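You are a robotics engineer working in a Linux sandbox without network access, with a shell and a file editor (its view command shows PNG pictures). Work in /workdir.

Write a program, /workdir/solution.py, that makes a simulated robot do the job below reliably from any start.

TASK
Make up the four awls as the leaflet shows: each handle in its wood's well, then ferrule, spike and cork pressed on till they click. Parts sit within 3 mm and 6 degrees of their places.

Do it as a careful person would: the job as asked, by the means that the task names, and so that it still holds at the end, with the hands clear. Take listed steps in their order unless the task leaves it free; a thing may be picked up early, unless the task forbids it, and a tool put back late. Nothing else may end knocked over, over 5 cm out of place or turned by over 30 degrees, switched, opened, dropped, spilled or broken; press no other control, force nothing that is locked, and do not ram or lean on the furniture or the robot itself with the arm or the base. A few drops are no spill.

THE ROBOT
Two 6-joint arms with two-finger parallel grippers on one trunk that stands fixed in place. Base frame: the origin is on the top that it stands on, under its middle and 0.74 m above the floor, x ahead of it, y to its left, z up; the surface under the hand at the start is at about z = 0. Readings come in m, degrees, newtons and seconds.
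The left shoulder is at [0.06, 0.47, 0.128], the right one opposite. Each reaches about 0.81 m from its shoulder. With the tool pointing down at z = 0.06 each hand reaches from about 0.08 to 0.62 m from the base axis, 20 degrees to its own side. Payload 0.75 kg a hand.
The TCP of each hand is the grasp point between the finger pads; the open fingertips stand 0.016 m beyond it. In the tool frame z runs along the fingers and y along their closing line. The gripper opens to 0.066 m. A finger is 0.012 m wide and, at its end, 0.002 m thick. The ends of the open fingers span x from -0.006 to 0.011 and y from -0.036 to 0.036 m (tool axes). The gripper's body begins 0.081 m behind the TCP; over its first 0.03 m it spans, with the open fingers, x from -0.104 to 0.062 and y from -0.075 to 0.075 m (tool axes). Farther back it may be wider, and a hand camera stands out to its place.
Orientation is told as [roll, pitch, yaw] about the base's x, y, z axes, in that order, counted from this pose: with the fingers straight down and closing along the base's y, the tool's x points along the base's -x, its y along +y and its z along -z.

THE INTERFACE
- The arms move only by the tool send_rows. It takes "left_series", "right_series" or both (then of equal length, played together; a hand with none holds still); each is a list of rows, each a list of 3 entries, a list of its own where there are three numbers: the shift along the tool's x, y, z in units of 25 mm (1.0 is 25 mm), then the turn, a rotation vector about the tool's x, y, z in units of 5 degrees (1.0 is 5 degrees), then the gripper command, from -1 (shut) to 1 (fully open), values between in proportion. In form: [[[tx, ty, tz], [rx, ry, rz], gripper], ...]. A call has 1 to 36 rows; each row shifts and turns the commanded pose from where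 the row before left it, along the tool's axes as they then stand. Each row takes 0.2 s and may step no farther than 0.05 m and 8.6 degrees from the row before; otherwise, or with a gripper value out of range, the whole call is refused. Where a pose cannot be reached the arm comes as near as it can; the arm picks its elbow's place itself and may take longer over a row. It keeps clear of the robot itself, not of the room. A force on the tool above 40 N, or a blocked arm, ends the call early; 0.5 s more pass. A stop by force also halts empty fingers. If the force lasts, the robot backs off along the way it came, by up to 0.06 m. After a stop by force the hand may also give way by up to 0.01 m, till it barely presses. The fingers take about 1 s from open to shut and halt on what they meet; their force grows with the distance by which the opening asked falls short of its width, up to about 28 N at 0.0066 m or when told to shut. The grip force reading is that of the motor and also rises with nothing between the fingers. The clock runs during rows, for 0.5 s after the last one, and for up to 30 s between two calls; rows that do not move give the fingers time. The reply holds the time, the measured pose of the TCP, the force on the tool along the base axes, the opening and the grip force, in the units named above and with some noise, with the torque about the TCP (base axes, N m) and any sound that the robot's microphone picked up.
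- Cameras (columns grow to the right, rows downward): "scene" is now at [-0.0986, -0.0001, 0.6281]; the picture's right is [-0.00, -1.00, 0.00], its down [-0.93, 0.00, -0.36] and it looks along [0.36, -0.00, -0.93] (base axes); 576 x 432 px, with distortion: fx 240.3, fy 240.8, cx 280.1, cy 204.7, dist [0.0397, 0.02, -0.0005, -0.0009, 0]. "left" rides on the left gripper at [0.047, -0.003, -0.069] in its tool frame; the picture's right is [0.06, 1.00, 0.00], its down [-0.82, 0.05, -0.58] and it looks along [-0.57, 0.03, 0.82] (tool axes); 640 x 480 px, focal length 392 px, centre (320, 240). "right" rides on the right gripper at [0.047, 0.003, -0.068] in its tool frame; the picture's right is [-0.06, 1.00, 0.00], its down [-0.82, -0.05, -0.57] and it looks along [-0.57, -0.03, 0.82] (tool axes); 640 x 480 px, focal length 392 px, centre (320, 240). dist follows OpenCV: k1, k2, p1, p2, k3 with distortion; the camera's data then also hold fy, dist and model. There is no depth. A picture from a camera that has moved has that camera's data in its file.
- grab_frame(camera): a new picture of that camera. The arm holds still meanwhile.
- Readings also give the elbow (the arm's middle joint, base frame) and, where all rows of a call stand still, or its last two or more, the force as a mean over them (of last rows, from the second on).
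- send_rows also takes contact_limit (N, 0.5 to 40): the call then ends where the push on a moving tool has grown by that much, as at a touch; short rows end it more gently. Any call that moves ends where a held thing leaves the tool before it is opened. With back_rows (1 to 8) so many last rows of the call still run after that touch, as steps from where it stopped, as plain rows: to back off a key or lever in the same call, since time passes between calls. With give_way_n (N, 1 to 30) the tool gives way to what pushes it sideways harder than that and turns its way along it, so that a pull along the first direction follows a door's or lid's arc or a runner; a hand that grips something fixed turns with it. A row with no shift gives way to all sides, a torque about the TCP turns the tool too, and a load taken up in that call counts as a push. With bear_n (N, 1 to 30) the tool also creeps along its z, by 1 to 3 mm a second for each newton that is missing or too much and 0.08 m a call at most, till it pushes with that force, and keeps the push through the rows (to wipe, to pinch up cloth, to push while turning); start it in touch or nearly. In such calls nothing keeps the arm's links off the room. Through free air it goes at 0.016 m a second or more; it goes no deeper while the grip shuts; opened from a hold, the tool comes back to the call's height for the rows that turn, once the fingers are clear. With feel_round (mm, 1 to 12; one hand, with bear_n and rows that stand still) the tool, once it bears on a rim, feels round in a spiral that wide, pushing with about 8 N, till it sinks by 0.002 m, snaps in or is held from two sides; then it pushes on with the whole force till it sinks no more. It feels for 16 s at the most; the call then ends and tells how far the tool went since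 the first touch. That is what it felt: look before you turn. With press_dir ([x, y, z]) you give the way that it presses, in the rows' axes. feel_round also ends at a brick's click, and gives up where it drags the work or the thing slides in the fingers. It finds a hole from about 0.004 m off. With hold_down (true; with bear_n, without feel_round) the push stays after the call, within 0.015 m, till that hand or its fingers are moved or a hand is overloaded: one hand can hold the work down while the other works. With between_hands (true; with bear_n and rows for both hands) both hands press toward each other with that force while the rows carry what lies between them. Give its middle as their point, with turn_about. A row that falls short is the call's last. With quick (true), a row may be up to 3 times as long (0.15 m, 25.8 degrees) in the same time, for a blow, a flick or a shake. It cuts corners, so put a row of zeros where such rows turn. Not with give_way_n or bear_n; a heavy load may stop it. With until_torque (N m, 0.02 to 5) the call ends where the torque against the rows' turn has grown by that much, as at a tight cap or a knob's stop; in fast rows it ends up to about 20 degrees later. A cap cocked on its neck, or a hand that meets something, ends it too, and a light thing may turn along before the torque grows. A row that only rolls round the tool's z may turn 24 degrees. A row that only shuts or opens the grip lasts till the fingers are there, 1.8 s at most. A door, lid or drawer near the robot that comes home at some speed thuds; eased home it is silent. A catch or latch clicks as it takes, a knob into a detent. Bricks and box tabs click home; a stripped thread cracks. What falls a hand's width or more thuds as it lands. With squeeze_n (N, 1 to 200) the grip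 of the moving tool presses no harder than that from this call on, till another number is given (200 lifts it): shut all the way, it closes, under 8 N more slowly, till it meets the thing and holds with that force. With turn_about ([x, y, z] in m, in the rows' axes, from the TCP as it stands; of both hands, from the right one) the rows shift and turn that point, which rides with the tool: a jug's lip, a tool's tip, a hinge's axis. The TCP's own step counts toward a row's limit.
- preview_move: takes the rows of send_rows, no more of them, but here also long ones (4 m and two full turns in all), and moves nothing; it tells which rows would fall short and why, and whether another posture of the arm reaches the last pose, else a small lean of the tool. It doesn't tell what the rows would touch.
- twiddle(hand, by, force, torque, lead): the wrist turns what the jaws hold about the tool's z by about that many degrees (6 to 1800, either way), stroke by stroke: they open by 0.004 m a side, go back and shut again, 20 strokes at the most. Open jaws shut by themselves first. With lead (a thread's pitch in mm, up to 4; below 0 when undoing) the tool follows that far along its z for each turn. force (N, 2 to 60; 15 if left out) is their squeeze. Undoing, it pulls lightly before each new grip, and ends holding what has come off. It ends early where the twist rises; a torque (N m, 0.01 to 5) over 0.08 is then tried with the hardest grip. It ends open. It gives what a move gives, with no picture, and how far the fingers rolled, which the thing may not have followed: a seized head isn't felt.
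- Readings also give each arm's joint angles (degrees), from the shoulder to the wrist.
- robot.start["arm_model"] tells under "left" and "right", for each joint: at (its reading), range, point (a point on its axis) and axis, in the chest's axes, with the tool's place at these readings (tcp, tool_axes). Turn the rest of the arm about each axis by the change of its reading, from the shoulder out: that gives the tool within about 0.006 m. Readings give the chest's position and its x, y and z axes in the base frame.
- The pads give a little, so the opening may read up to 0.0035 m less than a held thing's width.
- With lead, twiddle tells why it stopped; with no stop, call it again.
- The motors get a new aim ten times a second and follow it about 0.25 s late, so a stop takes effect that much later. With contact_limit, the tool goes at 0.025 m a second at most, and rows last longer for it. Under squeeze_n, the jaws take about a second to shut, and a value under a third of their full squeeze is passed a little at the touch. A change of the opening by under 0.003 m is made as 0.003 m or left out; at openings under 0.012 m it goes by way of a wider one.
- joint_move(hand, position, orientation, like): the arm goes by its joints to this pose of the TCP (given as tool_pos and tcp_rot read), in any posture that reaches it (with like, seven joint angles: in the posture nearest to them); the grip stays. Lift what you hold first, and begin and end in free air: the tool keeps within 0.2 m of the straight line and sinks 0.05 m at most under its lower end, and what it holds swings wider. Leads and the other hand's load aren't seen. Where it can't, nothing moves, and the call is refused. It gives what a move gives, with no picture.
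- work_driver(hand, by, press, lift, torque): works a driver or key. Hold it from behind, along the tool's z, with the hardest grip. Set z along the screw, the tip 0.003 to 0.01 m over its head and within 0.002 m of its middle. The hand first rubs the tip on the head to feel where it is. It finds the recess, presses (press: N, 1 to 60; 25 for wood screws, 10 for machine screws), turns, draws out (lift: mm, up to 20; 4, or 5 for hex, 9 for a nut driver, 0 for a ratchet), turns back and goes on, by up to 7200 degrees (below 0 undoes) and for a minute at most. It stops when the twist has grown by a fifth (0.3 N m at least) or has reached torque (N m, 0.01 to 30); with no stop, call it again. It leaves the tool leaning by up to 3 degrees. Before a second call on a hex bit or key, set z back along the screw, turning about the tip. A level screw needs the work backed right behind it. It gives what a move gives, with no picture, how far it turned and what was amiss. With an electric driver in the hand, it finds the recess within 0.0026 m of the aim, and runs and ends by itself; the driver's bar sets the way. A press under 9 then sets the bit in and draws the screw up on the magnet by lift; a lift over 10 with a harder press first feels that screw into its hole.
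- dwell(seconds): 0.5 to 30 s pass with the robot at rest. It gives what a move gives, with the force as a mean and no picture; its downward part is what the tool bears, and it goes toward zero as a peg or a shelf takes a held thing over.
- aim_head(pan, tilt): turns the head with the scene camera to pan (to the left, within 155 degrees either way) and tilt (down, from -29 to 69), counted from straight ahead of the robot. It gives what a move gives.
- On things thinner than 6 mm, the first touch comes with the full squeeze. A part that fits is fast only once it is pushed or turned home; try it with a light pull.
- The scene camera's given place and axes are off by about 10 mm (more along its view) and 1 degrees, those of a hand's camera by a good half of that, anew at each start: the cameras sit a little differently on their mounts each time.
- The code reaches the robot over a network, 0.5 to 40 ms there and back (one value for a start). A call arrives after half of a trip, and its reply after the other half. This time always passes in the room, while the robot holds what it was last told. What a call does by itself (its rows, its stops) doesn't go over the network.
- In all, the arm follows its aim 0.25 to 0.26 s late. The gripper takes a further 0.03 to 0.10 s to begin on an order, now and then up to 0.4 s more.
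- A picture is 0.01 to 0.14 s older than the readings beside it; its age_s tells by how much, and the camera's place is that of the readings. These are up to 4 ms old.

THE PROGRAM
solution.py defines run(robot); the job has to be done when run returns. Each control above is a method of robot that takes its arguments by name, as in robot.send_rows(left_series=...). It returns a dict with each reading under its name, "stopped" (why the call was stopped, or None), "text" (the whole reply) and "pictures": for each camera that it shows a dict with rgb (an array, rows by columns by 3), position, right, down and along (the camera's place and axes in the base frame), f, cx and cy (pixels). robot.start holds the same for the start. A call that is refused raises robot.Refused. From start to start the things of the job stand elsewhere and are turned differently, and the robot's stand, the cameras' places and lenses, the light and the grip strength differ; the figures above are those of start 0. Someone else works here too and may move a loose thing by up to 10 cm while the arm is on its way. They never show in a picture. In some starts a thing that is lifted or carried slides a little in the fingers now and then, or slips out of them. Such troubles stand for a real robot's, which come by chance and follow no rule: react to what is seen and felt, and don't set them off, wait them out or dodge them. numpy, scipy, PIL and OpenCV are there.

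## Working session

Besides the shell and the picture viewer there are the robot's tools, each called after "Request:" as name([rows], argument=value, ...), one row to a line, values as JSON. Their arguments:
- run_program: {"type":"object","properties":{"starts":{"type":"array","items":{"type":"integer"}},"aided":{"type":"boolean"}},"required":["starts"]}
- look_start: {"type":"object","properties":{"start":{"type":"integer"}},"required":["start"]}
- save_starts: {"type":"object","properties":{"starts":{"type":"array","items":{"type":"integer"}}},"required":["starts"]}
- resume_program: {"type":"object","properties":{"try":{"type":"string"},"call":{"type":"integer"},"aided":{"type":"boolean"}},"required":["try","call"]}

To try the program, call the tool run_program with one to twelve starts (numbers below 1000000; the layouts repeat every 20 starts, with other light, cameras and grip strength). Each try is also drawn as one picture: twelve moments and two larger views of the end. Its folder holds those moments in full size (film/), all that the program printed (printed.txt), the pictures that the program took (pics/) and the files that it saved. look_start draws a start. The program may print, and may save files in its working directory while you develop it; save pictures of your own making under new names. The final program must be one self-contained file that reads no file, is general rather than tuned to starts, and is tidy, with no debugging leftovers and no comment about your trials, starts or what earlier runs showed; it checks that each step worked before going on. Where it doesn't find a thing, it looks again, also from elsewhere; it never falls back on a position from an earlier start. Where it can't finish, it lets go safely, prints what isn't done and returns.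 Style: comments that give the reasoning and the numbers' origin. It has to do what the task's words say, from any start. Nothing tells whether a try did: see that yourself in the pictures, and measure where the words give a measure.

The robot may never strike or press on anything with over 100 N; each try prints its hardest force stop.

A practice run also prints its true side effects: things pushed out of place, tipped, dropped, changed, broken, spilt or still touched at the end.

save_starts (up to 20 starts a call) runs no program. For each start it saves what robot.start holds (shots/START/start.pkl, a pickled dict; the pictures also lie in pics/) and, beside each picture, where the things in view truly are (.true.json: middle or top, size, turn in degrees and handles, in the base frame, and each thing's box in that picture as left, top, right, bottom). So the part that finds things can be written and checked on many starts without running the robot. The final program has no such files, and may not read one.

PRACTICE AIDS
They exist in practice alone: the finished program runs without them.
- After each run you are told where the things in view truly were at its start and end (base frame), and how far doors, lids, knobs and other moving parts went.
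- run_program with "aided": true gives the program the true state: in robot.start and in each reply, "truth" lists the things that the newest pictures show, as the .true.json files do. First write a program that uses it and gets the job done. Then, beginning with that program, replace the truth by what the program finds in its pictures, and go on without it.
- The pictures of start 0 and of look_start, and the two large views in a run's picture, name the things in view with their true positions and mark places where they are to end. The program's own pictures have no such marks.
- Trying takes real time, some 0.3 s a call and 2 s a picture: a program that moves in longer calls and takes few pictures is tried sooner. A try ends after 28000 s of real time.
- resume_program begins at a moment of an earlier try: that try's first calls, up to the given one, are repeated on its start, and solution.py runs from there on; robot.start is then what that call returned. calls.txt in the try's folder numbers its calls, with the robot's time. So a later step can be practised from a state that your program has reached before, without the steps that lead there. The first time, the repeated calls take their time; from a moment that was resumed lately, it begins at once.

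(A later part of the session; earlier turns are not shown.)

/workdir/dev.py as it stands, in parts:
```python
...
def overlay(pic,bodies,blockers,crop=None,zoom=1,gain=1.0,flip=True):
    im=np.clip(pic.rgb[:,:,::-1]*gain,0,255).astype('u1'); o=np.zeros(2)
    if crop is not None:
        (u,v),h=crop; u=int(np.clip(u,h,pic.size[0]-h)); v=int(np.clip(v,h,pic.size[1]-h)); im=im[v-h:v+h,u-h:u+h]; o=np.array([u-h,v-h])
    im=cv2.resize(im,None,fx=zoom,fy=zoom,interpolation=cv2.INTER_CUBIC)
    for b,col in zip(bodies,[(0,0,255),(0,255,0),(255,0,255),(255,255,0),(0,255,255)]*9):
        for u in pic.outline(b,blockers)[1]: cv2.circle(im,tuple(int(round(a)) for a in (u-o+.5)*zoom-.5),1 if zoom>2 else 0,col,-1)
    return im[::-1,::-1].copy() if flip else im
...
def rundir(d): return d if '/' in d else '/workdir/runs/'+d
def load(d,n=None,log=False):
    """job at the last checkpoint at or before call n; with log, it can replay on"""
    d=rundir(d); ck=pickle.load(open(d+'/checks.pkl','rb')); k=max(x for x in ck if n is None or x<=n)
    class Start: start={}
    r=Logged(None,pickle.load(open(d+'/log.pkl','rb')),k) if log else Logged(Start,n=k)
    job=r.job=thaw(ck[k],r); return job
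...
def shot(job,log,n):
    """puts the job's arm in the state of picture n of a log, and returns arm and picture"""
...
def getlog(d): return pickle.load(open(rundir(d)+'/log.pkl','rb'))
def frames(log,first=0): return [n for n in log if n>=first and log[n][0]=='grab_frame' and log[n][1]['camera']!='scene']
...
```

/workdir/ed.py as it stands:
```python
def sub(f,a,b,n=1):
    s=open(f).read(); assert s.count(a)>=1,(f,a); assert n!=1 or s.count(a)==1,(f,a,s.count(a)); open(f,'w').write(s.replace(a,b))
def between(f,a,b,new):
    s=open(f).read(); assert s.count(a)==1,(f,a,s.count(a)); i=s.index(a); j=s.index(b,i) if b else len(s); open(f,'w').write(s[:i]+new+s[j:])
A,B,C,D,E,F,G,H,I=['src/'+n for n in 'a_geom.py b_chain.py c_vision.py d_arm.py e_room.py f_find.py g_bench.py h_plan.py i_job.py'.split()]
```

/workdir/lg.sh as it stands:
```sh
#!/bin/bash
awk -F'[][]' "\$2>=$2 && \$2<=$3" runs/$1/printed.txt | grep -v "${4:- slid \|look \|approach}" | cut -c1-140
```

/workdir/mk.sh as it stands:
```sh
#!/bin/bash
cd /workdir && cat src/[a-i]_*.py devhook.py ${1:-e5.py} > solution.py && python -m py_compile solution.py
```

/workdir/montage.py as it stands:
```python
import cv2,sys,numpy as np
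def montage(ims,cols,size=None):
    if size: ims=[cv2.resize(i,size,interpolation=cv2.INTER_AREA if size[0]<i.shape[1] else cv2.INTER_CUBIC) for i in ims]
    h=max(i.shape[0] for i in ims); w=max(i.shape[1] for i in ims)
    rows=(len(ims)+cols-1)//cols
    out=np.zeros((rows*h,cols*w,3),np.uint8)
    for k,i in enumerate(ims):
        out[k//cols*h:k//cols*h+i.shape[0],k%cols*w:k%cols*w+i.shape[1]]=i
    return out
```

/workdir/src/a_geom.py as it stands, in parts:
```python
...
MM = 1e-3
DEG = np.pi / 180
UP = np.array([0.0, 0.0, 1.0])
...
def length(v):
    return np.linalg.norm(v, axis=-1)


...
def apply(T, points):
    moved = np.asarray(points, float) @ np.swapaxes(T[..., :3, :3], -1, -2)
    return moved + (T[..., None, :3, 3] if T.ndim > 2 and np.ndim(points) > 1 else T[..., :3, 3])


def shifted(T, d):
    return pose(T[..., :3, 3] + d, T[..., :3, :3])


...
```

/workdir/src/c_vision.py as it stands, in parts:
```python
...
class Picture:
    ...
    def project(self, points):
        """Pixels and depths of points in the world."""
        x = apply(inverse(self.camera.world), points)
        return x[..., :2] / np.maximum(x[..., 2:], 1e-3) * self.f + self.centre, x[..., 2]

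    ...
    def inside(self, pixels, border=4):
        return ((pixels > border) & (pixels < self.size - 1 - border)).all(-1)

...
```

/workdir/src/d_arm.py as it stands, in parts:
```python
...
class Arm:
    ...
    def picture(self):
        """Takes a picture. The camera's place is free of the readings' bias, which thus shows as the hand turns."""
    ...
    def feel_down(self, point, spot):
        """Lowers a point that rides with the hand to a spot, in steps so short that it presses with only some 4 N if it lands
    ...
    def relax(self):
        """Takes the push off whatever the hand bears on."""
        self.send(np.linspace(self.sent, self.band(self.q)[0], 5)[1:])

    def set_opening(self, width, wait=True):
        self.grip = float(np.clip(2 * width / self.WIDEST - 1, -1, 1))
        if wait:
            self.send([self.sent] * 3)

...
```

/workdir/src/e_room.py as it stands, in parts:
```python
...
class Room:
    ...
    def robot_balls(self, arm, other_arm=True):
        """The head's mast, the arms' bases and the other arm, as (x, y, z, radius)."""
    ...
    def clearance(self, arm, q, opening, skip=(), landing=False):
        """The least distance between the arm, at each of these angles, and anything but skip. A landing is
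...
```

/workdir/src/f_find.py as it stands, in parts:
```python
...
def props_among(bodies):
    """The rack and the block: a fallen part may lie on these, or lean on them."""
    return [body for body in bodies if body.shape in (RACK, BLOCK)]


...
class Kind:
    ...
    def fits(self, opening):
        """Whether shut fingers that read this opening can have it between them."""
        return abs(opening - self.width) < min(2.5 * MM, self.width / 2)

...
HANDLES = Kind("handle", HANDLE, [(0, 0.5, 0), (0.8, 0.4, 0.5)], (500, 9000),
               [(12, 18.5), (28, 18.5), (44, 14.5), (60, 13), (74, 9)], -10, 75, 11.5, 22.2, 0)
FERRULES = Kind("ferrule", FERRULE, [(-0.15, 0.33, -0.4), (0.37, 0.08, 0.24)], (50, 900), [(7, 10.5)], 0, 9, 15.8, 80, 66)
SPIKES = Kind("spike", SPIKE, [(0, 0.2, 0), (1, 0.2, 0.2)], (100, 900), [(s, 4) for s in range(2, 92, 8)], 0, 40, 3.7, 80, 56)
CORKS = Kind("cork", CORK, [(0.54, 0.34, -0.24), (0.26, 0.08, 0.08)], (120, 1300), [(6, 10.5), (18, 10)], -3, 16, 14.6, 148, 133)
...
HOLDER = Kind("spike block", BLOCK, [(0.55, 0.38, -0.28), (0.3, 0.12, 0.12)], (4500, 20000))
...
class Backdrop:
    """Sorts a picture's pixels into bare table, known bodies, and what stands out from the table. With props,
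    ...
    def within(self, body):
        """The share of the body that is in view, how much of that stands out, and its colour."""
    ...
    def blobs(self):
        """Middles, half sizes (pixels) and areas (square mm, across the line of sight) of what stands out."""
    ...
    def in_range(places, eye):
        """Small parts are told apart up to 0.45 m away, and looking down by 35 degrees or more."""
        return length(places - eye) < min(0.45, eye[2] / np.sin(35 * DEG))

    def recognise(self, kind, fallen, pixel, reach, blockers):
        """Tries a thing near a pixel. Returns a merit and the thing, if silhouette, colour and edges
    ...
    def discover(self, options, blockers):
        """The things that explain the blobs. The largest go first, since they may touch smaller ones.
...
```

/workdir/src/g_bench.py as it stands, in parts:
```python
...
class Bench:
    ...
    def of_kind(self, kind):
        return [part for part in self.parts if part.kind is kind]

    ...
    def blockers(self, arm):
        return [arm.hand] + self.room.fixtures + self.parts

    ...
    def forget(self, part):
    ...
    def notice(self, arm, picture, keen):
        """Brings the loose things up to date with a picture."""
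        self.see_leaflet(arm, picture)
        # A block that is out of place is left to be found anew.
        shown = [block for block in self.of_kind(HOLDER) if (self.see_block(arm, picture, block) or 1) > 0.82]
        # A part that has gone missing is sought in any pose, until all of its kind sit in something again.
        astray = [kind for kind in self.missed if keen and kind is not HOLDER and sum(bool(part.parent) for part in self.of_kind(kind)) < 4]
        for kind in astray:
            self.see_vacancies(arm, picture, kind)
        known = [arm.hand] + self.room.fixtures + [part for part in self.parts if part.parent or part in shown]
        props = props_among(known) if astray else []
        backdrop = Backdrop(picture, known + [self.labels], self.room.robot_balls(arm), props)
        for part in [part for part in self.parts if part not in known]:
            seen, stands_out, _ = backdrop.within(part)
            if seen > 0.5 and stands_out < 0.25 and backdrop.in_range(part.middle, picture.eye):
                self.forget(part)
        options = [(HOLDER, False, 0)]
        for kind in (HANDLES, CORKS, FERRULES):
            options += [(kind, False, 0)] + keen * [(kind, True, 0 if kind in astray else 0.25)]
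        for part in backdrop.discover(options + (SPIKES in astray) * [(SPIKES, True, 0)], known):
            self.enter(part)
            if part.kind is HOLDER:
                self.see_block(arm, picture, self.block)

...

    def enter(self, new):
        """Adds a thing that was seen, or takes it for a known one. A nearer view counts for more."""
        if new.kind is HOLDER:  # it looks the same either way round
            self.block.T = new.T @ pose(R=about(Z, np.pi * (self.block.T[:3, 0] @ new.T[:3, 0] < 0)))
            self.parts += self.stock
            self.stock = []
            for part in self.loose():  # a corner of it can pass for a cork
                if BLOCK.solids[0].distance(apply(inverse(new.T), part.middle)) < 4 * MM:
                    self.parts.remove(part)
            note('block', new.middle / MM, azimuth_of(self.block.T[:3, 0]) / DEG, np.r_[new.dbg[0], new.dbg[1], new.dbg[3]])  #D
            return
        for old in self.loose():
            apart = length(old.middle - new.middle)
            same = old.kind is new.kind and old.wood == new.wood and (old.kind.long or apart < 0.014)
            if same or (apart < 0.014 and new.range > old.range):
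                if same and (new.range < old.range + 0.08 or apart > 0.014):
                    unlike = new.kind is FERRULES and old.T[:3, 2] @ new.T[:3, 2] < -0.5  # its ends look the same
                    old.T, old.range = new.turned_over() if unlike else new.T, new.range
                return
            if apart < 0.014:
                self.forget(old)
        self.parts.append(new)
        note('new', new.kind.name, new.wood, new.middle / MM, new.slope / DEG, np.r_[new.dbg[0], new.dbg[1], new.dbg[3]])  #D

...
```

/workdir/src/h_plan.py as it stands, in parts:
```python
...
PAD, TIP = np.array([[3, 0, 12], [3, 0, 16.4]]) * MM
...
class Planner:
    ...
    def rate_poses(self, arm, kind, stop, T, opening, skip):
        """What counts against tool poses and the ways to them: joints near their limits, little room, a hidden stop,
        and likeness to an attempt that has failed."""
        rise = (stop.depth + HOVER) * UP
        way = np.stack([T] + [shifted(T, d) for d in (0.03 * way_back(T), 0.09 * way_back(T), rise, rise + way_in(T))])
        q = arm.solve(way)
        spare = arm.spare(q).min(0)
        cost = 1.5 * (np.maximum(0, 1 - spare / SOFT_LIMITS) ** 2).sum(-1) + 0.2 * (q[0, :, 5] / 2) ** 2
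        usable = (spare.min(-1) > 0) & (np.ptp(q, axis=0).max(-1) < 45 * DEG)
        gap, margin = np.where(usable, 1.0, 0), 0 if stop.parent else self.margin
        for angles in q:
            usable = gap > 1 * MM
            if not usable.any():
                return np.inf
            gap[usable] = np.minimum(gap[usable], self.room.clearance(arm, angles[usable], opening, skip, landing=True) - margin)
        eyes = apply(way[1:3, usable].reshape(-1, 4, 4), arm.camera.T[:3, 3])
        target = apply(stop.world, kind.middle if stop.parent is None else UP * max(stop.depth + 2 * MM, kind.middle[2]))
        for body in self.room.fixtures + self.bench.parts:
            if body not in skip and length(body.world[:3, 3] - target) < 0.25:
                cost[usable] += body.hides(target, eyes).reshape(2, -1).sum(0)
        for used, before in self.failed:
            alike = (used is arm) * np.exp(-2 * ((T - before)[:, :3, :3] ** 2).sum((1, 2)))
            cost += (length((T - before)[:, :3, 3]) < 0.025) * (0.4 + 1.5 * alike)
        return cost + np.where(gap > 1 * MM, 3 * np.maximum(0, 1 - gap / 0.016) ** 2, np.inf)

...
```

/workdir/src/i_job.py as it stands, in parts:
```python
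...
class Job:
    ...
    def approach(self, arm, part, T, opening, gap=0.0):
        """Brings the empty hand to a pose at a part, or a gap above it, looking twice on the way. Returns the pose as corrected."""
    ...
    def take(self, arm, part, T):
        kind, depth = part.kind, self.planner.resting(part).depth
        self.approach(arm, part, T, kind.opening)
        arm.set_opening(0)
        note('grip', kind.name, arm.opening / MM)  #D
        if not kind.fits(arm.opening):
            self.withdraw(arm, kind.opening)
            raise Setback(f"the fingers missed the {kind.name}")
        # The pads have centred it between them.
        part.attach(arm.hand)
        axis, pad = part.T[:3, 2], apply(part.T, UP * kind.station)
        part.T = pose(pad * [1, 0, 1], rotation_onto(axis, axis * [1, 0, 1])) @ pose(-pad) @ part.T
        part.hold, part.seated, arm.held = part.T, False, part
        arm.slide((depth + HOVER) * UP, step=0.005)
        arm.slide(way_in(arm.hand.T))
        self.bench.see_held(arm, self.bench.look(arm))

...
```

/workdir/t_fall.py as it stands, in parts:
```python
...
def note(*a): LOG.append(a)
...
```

```bash
cd /workdir && cat > /tmp/e.py <<'E'
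from ed import *
sub(H, '''        gap, margin = np.where(usable, 1.0, 0), 0 if stop.parent else self.margin
        for angles in q:
            usable = gap > 1 * MM
            if not usable.any():
                return np.inf
            gap[usable] = np.minimum(gap[usable], self.room.clearance(arm, angles[usable], opening, skip, landing=True) - margin)
''', '''        gap, least = np.where(usable, 1.0, 0), 1 * MM + (0 if stop.parent else self.margin)
        for angles in q:
            usable = gap > least
            if not usable.any():
                return np.inf
            gap[usable] = np.minimum(gap[usable], self.room.clearance(arm, angles[usable], opening, skip, landing=True))
''')
sub(H, "return cost + np.where(gap > 1 * MM, 3", "return cost + np.where(gap > least, 3")
sub(I, '''        self.approach(arm, part, T, kind.opening)
        arm.set_opening(0)
        note('grip', kind.name, arm.opening / MM)  #D
        if not kind.fits(arm.opening):
''', '''        pad = apply(self.approach(arm, part, T, kind.opening), PAD)
        if kind is SPIKES and abs(part.slope) < 3 * DEG:  # the hand's height is less sure than it is thick, so the tips feel for the table
            if arm.feel_down(apply(arm.hand.T, PAD), pad - 8 * MM * UP):
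                arm.relax()
                part.T = shifted(part.T, (apply(arm.hand.T, PAD)[2] - pad[2] + 0.8 * MM) * UP)
        arm.set_opening(0)
        note('grip', kind.name, arm.opening / MM)  #D
        if not kind.fits(arm.opening):
''')
E
./py /tmp/e.py; for x in "40 360 372" "41 232 246" "43 240 252" "43 443 456" "50 204 214" "44 820 852"; do set -- $x; echo "== $1"; ./lg.sh 041_start$1 $2 $3 ' slid \[\|look\|costs\|trim' | cut -c1-120 | head -30; done
```

```text
== 40
[361] base 0.95 part 0.95 [ 0.0 -0.1 66.1] [-0.1  0.2]
[361] see ferrule 0.95
[361] plan ferrule [185.5 172.5   7.0] left 0.49 0 to [317.3   8.3]
[364] see ferrule 0.90
[364] approach ferrule True [-0.2  0.0  0.0  0.0  0.0  0.0]
[366] see ferrule 0.01
[366] forget ferrule [184.9 173.2   7.0]
[366] SETBACK the ferrule was not seen
[366] TRUTH unmodelled brass ferrule [216.0 242.0   7.0] 0
[372] new ferrule None [216.2 242.2   7.0] 90.00 [  0.9   1.0   0.9 106.0   0.8]
[372] plan ferrule [216.2 242.2   7.0] left 0.00 0 to [317.3   8.3]
== 41
[233] see handle 0.90
[233] plan ferrule [172.4 285.4   7.0] left 0.00 0 to [366.0  61.7]
[236] see ferrule 0.92
[236] approach ferrule True [ 0.1 -0.1  0.0  0.0  0.0  0.0]
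[238] see ferrule 0.01
[238] forget ferrule [173.5 285.7   7.0]
[238] SETBACK the ferrule was not seen
[238] TRUTH unmodelled brass ferrule [188.0 219.0   7.0] 0
[244] new ferrule None [183.6 219.8   7.0] 90.00 [  0.9   1.0   0.9 108.0   0.8]
[244] plan ferrule [183.6 219.8   7.0] left 0.01 0 to [366.0  61.7]
== 43
[240] see handle 0.95
[240] plan handle [386.1 342.1  14.6] left inf -95 to [266.6 120.0]
[240] drag left 2.04 [ 0.3 -0.0 -0.9] [-86.6 -50.0   0.0]
[243] see handle 0.51
[243] approach handle True [ 5.0  1.0 -0.0  0.0 -0.0  0.0]
[245] see handle 0.37
[245] forget handle [395.2 342.5  14.6]
[245] SETBACK the handle was not seen
[251] new handle BOXWOOD [361.3 342.6  42.7] 90.00 [  0.9   1.0   1.0 192.0   0.9]
[251] plan handle [361.3 342.6  42.7] left 0.04 5 to [266.6 120.0]
== 43
[443] base 0.92 part 0.94 [-0.0  0.0 66.1] [ 0.2 -0.3]
[443] see ferrule 0.94
[443] plan ferrule [ 29.2 229.8   7.0] left 1.11 -30 to [266.9 184.0]
[447] see ferrule 0.82
[447] approach ferrule True [-2.2 -2.0  0.0  0.0  0.0  0.0]
[449] see ferrule 0.00
[449] forget ferrule [ 27.6 226.7   7.0]
[449] SETBACK the ferrule was not seen
[449] TRUTH unmodelled brass ferrule [119.0 230.0   7.0] 0
[455] vacancy ferrule [266.9 184.0  83.0] 0
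[455] new ferrule None [119.0 229.5   7.0] 90.00 [  0.9   1.0   0.9 111.0   0.8]
[455] plan ferrule [119.0 229.5   7.0] left 0.16 10 to [266.9 184.0]
== 50
[205]   slid handle 0.87 0.87
[205] see handle 0.87
[205] plan handle [373.7 278.3  14.6] left 8.94 -95 to [316.4 127.9]
[209] see handle 0.95
[209] approach handle True [-58.6  14.6  66.0   0.0   0.0   0.0]
[209] SETBACK the handle was not where it had been
[212] plan handle [346.0 285.7  42.7] left 0.00 0 to [316.4 127.9]
== 44
[821] felt [0.0 1.0 6.8] [1.5, -1.1, 0.0]
[822] felt [-0.8  1.6  4.0] [-2.3, 3.3, -1.9]
[823] felt [-0.5  1.4  3.7] [-2.4, 4.3, -0.5]
[824] felt [-0.8  1.6  3.9] [-1.2, 4.1, -0.6]
[825] press 3 [-0.7  1.6 -1.0] [0.9, -2.5, 9.3] 0.00 False
[826] press 6 [-0.6  0.7 -1.3] [0.9, -1.1, 10.6] 0.00 False
[827] press 9 [-0.4  1.1 -2.9] [1.5, -5.0, 15.9] 0.00 False
[828] press 12 [-0.3  0.9 -3.1] [2.0, -6.4, 21.0] 0.00 False
[829] press 15 [-0.5  0.7 -3.2] [1.1, -4.6, 23.1] 0.00 False
[830] press 18 [-0.5  0.2 -3.3] [4.1, -6.5, 27.3] 0.00 False
[831] press 21 [-0.8  1.4 -3.5] [1.4, -1.9, 27.1] 0.00 False
[832] press 24 [-0.5  0.6 -3.5] [1.5, -4.3, 31.1] 0.00 False
[833] press 27 [-0.3  0.6 -3.6] [0.5, -1.6, 33.6] 0.00 False
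[834] !! stopped in row 4 (left hand): the force on the tool passed its limit at 40 N (the readings are from after the s
[838]   slid handle 0.82 0.82
[838] base 0.82 part 0.97 [  0.5  -0.1 133.0] [0.1 0.0]
[838] see cork 0.97
[838] SETBACK the cork did not click
[840] press plan left 0.96 10.00
[840] press plan right 0.79 5.00
[844]   slid handle 0.83 0.83
[844]   slid cork 0.88 0.88
[844] base 0.83 part 0.88 [  0.4  -0.2 133.0] [-0.1  0.4]
[844] see cork 0.88
[844] approach cork True [ 0.5 -2.5  0.5  0.0  0.0  0.0]
[846]   slid handle 0.76 0.78
[846]   slid cork 0.89 0.89
[846] base 0.76 part 0.89 [  0.4  -0.1 133.1] [0.2 1.2]
[846] see cork 0.89
[846] approach cork False [-0.3  0.6  0.2  0.0  0.0  0.0]
```

```bash
cd /workdir && ./lg.sh 041_start44 795 821 ' slid \[\|costs' | cut -c1-130; ./lg.sh 041_start44 846 859 ' slid \[\|costs' | cut -c1-130; cat > /tmp/a.py <<'E'
from dev import *
log=getlog('041_start44')
for n in frames(log,795):
    if n>860: break
    for t in log[n][2].get('truth') or []:
        if 'cork' in t['name'] and t['centre'][2]>.14 and t['centre'][1]<0.02: print(n,np.array(t['centre'])*1e3,t['tilt'], end=' | ')
E
./py /tmp/a.py; grep -h "new handle" runs/041_start43/printed.txt runs/041_start50/printed.txt
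```

```text
[797] look right True [ 0.5  0.8  0.1  0.3 -0.1 -0.3]
[797]   slid handle 0.86 0.84
[797] base 0.86 [  0.2 -96.2 -22.2] [0.3 0.0]
[797]   slid cork 0.86 0.86
[797] held 0.86 [ 0.1  0.7 -0.2  1.5 -0.6 -0.0]
[799]   slid handle 0.89 0.58
[799] base 0.89 [  0.4 -95.9 -22.3] [ 0.5 -0.0]
[799] held 0.91 [ 0.2  0.7 -0.3  1.6 -0.8  0.0]
[799] line up [0.3 0.8 0.8] axis [-0.4  0.2]
[800] trimmed [ 0.6 -0.8  3.4]
[801] trimmed [ 0.9 -0.5  2.4]
[802] trimmed [ 1.1 -0.3  2.7]
[803] felt [ 0.3 -0.7  3.9] [1.5, 1.4, -0.5]
[804] felt [ 0.4 -1.2 -0.3] [-1.4, 0.1, -1.3]
[804] dipped 0 0.00 [ 0.4 -1.2 -6.3] [-1.4, 0.1, -1.3]
[805] held 0.90 [ 0.1  0.8 -0.4  1.5 -0.6 -0.0]
[805] dipped seen [-0.3 -1.0 -6.5] 4.00
[806] lowered [ 1.0 -0.8  4.3] [0.6, 1.0, -1.5]
[807] felt [-0.0 -0.8  6.1] [-1.3, -0.4, 0.0]
[808] felt [-0.1 -0.1  6.0] [0.8, 0.5, 3.1]
[809] felt [-0.2 -0.1  6.0] [2.9, 2.4, 3.8]
[813]   slid handle 0.84 0.82
[813]   slid cork 0.85 0.87
[813] base 0.84 part 0.85 [  0.5  -0.2 133.0] [-0.3 -0.1]
[813] see cork 0.85
[813] press plan left 0.42 10.00
[813] press plan right 0.52 10.00
[817] look left False [0.0 0.0 0.0 0.0 0.0 0.0]
[817]   slid spike block 0.28 1.00
[817]   slid handle 0.82 0.82
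[817] base 0.82 part 0.95 [  0.5  -0.1 133.0] [-0.0 -0.2]
[817] see cork 0.95
[817] approach cork True [-2.3  1.6  1.1  0.0  0.0  0.0]
[819] look left False [0.0 0.0 0.0 0.0 0.0 0.0]
[819]   slid handle 0.80 0.80
[819] base 0.80 part 0.91 [  0.4  -0.1 133.0] [ 0.4 -0.2]
[819] see cork 0.91
[819] approach cork False [-0.1  0.5  0.3  0.0  0.0  0.0]
[820] trim [-0.5  0.3 -0.3]
[821] felt [0.0 1.0 6.8] [1.5, -1.1, 0.0]
[846]   slid handle 0.76 0.78
[846]   slid cork 0.89 0.89
[846] base 0.76 part 0.89 [  0.4  -0.1 133.1] [0.2 1.2]
[846] see cork 0.89
[846] approach cork False [-0.3  0.6  0.2  0.0  0.0  0.0]
[847] trim [-0.1  0.8  0.8]
[848] felt [-0.8 -0.4  5.5] [0.0, -1.5, -1.8]
[849] felt [-0.0 -0.0  3.0] [2.7, 3.6, 3.3]
[850] felt [-0.2 -0.6  2.8] [-2.0, -3.3, -0.4]
[851] felt [0.1 0.3 2.8] [1.0, 3.0, 6.3]
[852] press 3 [-0.8 -1.1 -0.7] [-1.7, -3.0, 8.0] 0.00 False
[853] press 6 [-0.5 -1.0 -0.8] [0.6, 1.6, 12.8] 0.00 False
[854] !! None snap
[854] press 9 [ 0.3 -0.2 -0.7] [0.6, 1.4, 17.4] 0.00 True
[859]   slid handle 0.89 0.83
[859] base 0.89 part 0.94 [ -0.1  -0.3 132.9] [0.2 0.2]
[859] see cork 0.94
[859] plan cork [ 281.4 -124.2    8.1] right 7.49 60 to [264.4 186.7]
797 [270.00  -6.00 217.00] 3 | 799 [267.00  -6.00 175.00] 1 | 805 [267.00  -6.00 164.00] 0 | 813 [268.00  -6.00 154.00] 0 | 817 [268.00  -6.00 154.00] 0 | 819 [268.00  -6.00 154.00] 0 | 838 [268.00  -5.00 153.00] 1 | 844 [268.00  -5.00 153.00] 1 | 846 [268.00  -5.00 153.00] 1 | 859 [268.00  -6.00 153.00] 0 | [60] new handle PURPLEHEART [332.3  24.7  42.7] 90.00 [  1.0   1.0   0.9 224.0   0.7]
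[64] new handle PADAUK [279.7 428.0  42.7] 90.00 [  0.8   0.7   1.0 104.0   0.8]
[64] new handle BLACKWOOD [254.0 301.6  42.7] 90.00 [  0.8   0.8   0.9 144.0   0.8]
[75] new handle BOXWOOD [361.0 343.4  42.7] 90.00 [  0.9   1.0   1.0 191.0   0.9]
[128] new handle PADAUK [268.7 356.3  14.6] -10.00 [  0.9   0.8   1.0 140.0   0.9]
[251] new handle BOXWOOD [361.3 342.6  42.7] 90.00 [  0.9   1.0   1.0 192.0   0.9]
[60] new handle BLACKWOOD [208.7 151.1  42.7] 90.00 [  0.9   1.0   0.9 204.0   0.8]
[64] new handle BOXWOOD [346.6 284.7  42.7] 90.00 [  0.9   1.0   1.0 228.0   0.9]
[75] new handle PURPLEHEART [186.4 416.4  42.7] 90.00 [  1.0   1.0   0.9 207.0   0.8]
[75] new handle PADAUK [209.8 240.7  42.7] 90.00 [  0.9   1.0   1.0 195.0   0.8]
[125] new handle BLACKWOOD [195.7  56.6  14.6] -10.00 [  0.8   1.0   0.9 206.0   0.7]
```

```bash
cd /workdir && cat > /tmp/a.py <<'E'
from dev import *
ims=[]
for run,a,z in (('041_start43',118,240),('041_start50',115,205)):
    log=getlog(run)
    ck=sorted(pickle.load(open(rundir(run)+'/checks.pkl','rb')))
    prev=None
    for k in ck:
        if a<=k<=z:
            job=load(run,k); h=[p for p in job.bench.of_kind(HANDLES) if p.wood=='BOXWOOD'][0]
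            print(run,k,h.middle/MM,'%.0f'%(h.slope/DEG),'%.2f'%h.range)
            if h.slope<1 and prev is not None:
                for n in frames(log,prev):
                    if n>k: break
                    job=load(run,prev); b=job.bench; arm,pic=shot(job,log,n)
                    h=[p for p in b.of_kind(HANDLES) if p.wood=='BOXWOOD'][0]
                    if not pic.inside(pic.project(h.middle)[0],-50): continue
                    b.missed.add(HANDLES); b.notice(arm,pic,True)
                    if h.slope<1:
                        print('  at',n); ims.append(overlay(pic,[h],b.blockers(arm)))
                        known=[arm.hand]+b.room.fixtures+[p for p in b.parts if p.parent]
                        bd=Backdrop(pic,known+[b.labels],b.room.robot_balls(arm),props_among(known))
                        for px,half,area in bd.blobs():
                            if area>500:
                                for fallen in (False,True):
                                    m,p=bd.recognise(HANDLES,fallen,px,4+half//2,known); print('    ',px,area,fallen,m,p and (p.wood,p.dbg))
                break
            prev=k
cv2.imwrite('v/m.png',montage(ims,2))
E
./py /tmp/a.py | cut -c1-220
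```

```text
041_start43 125 [360.97 343.36  42.74] 90 0.27
041_start43 138 [386.08 342.15  14.61] -10 0.56
[125] new handle PADAUK [268.69 356.32  14.61] -10.00 [  0.91   0.79   1.00 140.00   0.90]
[125] new handle PADAUK [270.37 354.79  14.61] -10.00 [  0.90   1.00   0.97 197.00   0.83]
[125] new handle PADAUK [269.81 354.53  14.61] -10.00 [  0.88   0.93   0.93 162.00   0.81]
[125] new handle PADAUK [270.12 354.54  14.61] -10.00 [  0.85   0.99   0.85 177.00   0.75]
041_start50 122 [346.59 284.82  42.74] 90 0.27
041_start50 135 [373.66 278.28  14.61] -10 0.46
[122] forget cork [205.48  81.21   8.12]
[122] new handle BLACKWOOD [195.73  56.56  14.61] -10.00 [  0.84   1.00   0.88 206.00   0.67]
  at 125
     [610.88 182.16] 2013.0735027066955 False 1.373295408981971 ('BOXWOOD', (0.8986633843893443, np.float64(0.7273309152976317), array([ 0.48,  0.38, -0.63], dtype=float32), Quality(share=np.float64(0.6557377049180327), 
     [610.88 182.16] 2013.0735027066955 True 1.573444891880495 ('BOXWOOD', (0.9103962494200246, np.float64(0.9271377508935936), array([ 0.48,  0.38, -0.63], dtype=float32), Quality(share=np.float64(0.8303571428571429), c
     [300.84 319.97] 2016.883395873688 False 0 None
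     [300.84 319.97] 2016.883395873688 True 1.5062439869766155 ('BLACKWOOD', (0.8387817325278819, np.float64(1.0), array([-0.33,  0.22,  0.01], dtype=float32), Quality(share=np.float64(0.883495145631068), count=206, clos
```

View /workdir/v/m.png

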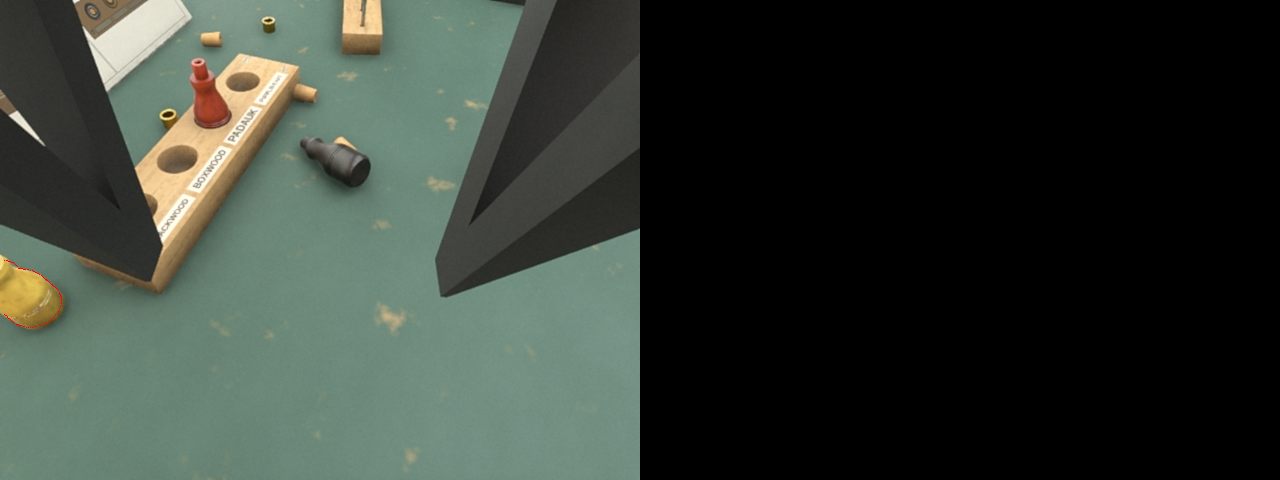

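```bash
cd /workdir && cat > /tmp/e.py <<'E'
from ed import *
sub(G, '''        for part in [part for part in self.parts if part not in known]:
            seen, stands_out, _ = backdrop.within(part)
            if seen > 0.5 and stands_out < 0.25 and backdrop.in_range(part.middle, picture.eye):
                self.forget(part)
        options = [(HOLDER, False, 0)]
        for kind in (HANDLES, CORKS, FERRULES):
            options += [(kind, False, 0)] + keen * [(kind, True, 0 if kind in astray else 0.25)]
        for part in backdrop.discover(options + (SPIKES in astray) * [(SPIKES, True, 0)], known):
            self.enter(part)
''', '''        borne_out = []
        for part in [part for part in self.parts if part not in known]:
            seen, stands_out, _ = backdrop.within(part)
            if seen > 0.5 and stands_out < 0.25 and backdrop.in_range(part.middle, picture.eye):
                self.forget(part)
            elif stands_out > 0.8:
                borne_out.append(part)
        options = [(HOLDER, False, 0)]
        for kind in (HANDLES, CORKS, FERRULES):  # in doubt a handle is taken to stand, lest the hand knock it over
            options += [(kind, False, 0)] + keen * [(kind, True, 0 if kind in astray and kind is not HANDLES else 0.25)]
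        for part in backdrop.discover(options + (SPIKES in astray) * [(SPIKES, True, 0)], known):
            self.enter(part, borne_out)
''')
sub(G, '''    def enter(self, new):
        """Adds a thing that was seen, or takes it for a known one. A nearer view counts for more."""''',
'''    def enter(self, new, borne_out):
        """Adds a thing that was seen, or takes it for a known one. A nearer view counts for more, and a
        poorer one does not move a part whose place it bears out."""''')
sub(G, "if same and (new.range < old.range + 0.08 or apart > 0.014):", "if same and (new.range < old.range + 0.08 or (apart > 0.014 and old not in borne_out)):")
E
./py /tmp/e.py; cat > /tmp/a.py <<'E'
from dev import *
import dev
dev.note=lambda *a:None
globals()['note']=dev.note
for s,d in ((40,82),(41,173),(42,94),(43,118),(44,85),(45,96),(46,121),(47,90),(48,120),(49,96),(50,115),(51,113)):
    run='041_start%d'%s; log=getlog(run)
    job=load(run,d+7); b=job.bench; k=job.robot.n
    if k<d: print(s,'early ck',k); continue
    out=[]
    for n in frames(log,k)[:7]:
        if any(a.held for a in b.arms): break
        arm,pic=shot(job,log,n)
        if arm.opening<0.02: break
        b.notice(arm,pic,True)
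        T={t['name'].split()[0].upper():t for t in log[n][2].get('truth') or [] if 'handle' in t['name']}
        e=['%s%d/%d:%.0f'%(p.wood[:2],round(90-p.slope/DEG),T[p.wood]['tilt'],length((p.middle-T[p.wood]['centre'])[:2])/MM) for p in b.of_kind(HANDLES) if not p.parent and p.wood in T and (T[p.wood]['tilt']>20 or p.slope<1)]
        out.append('%d %s'%(n,','.join(e)))
    print(s,' | '.join(out),flush=True)
E
./py /tmp/a.py 2>&1 | cut -c1-200
```

```text
40 92  | 95  | 97 
41 183 PU100/99:4 | 186 PU100/99:6 | 188 PU100/99:6
42 104  | 107  | 109 
43 128 PA100/99:3 | 131 PA100/99:4 | 133 PA100/99:4
44 95 PU100/100:5 | 98 PU100/100:5 | 100 PU100/100:5
45 106  | 109  | 111 
46 131  | 135  | 137 
47 100 BO100/100:2 | 103 BO100/100:2 | 105 BO100/100:2
48 130  | 133  | 135 
49 106 PA100/99:1 | 109 PA100/99:1 | 111 PA100/99:1
50 125 BL100/100:5 | 128 BL100/100:5 | 130 BL100/100:5
51 123  | 126  | 128 
```

```bash
cd /workdir && ./mk.sh && python lint.py && cp -r src old/src_1300 && cat > sb2.sh <<'E'
#!/bin/bash
for d in runs/$1_start*; do echo "== ${d#runs/}: $(grep -h "DROPPED\|SETBACK\|Traceback\|Not done\|All four\|no click\|left the tool\|passed its limit\|thud" $d/printed.txt | grep -v "on purpose" | cut -c1-100 | awk '{k=$0; sub(/^\[[0-9]+\] /,"",k); if(k==p){c++} else {if(c)printf "(x%d) ",c+1; c=0; printf "%s; ",$0}; p=k} END{if(c)printf "(x%d)",c+1}' | sed 's/SETBACK //g; s/All four awls are made up.; /OK/')"; done
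E
chmod +x sb2.sh
```

```text
unused ['BOX_EDGES', 'base64', 'os', 'run']
unused methods ['persistent_id', 'persistent_load']
odd attrs []
```

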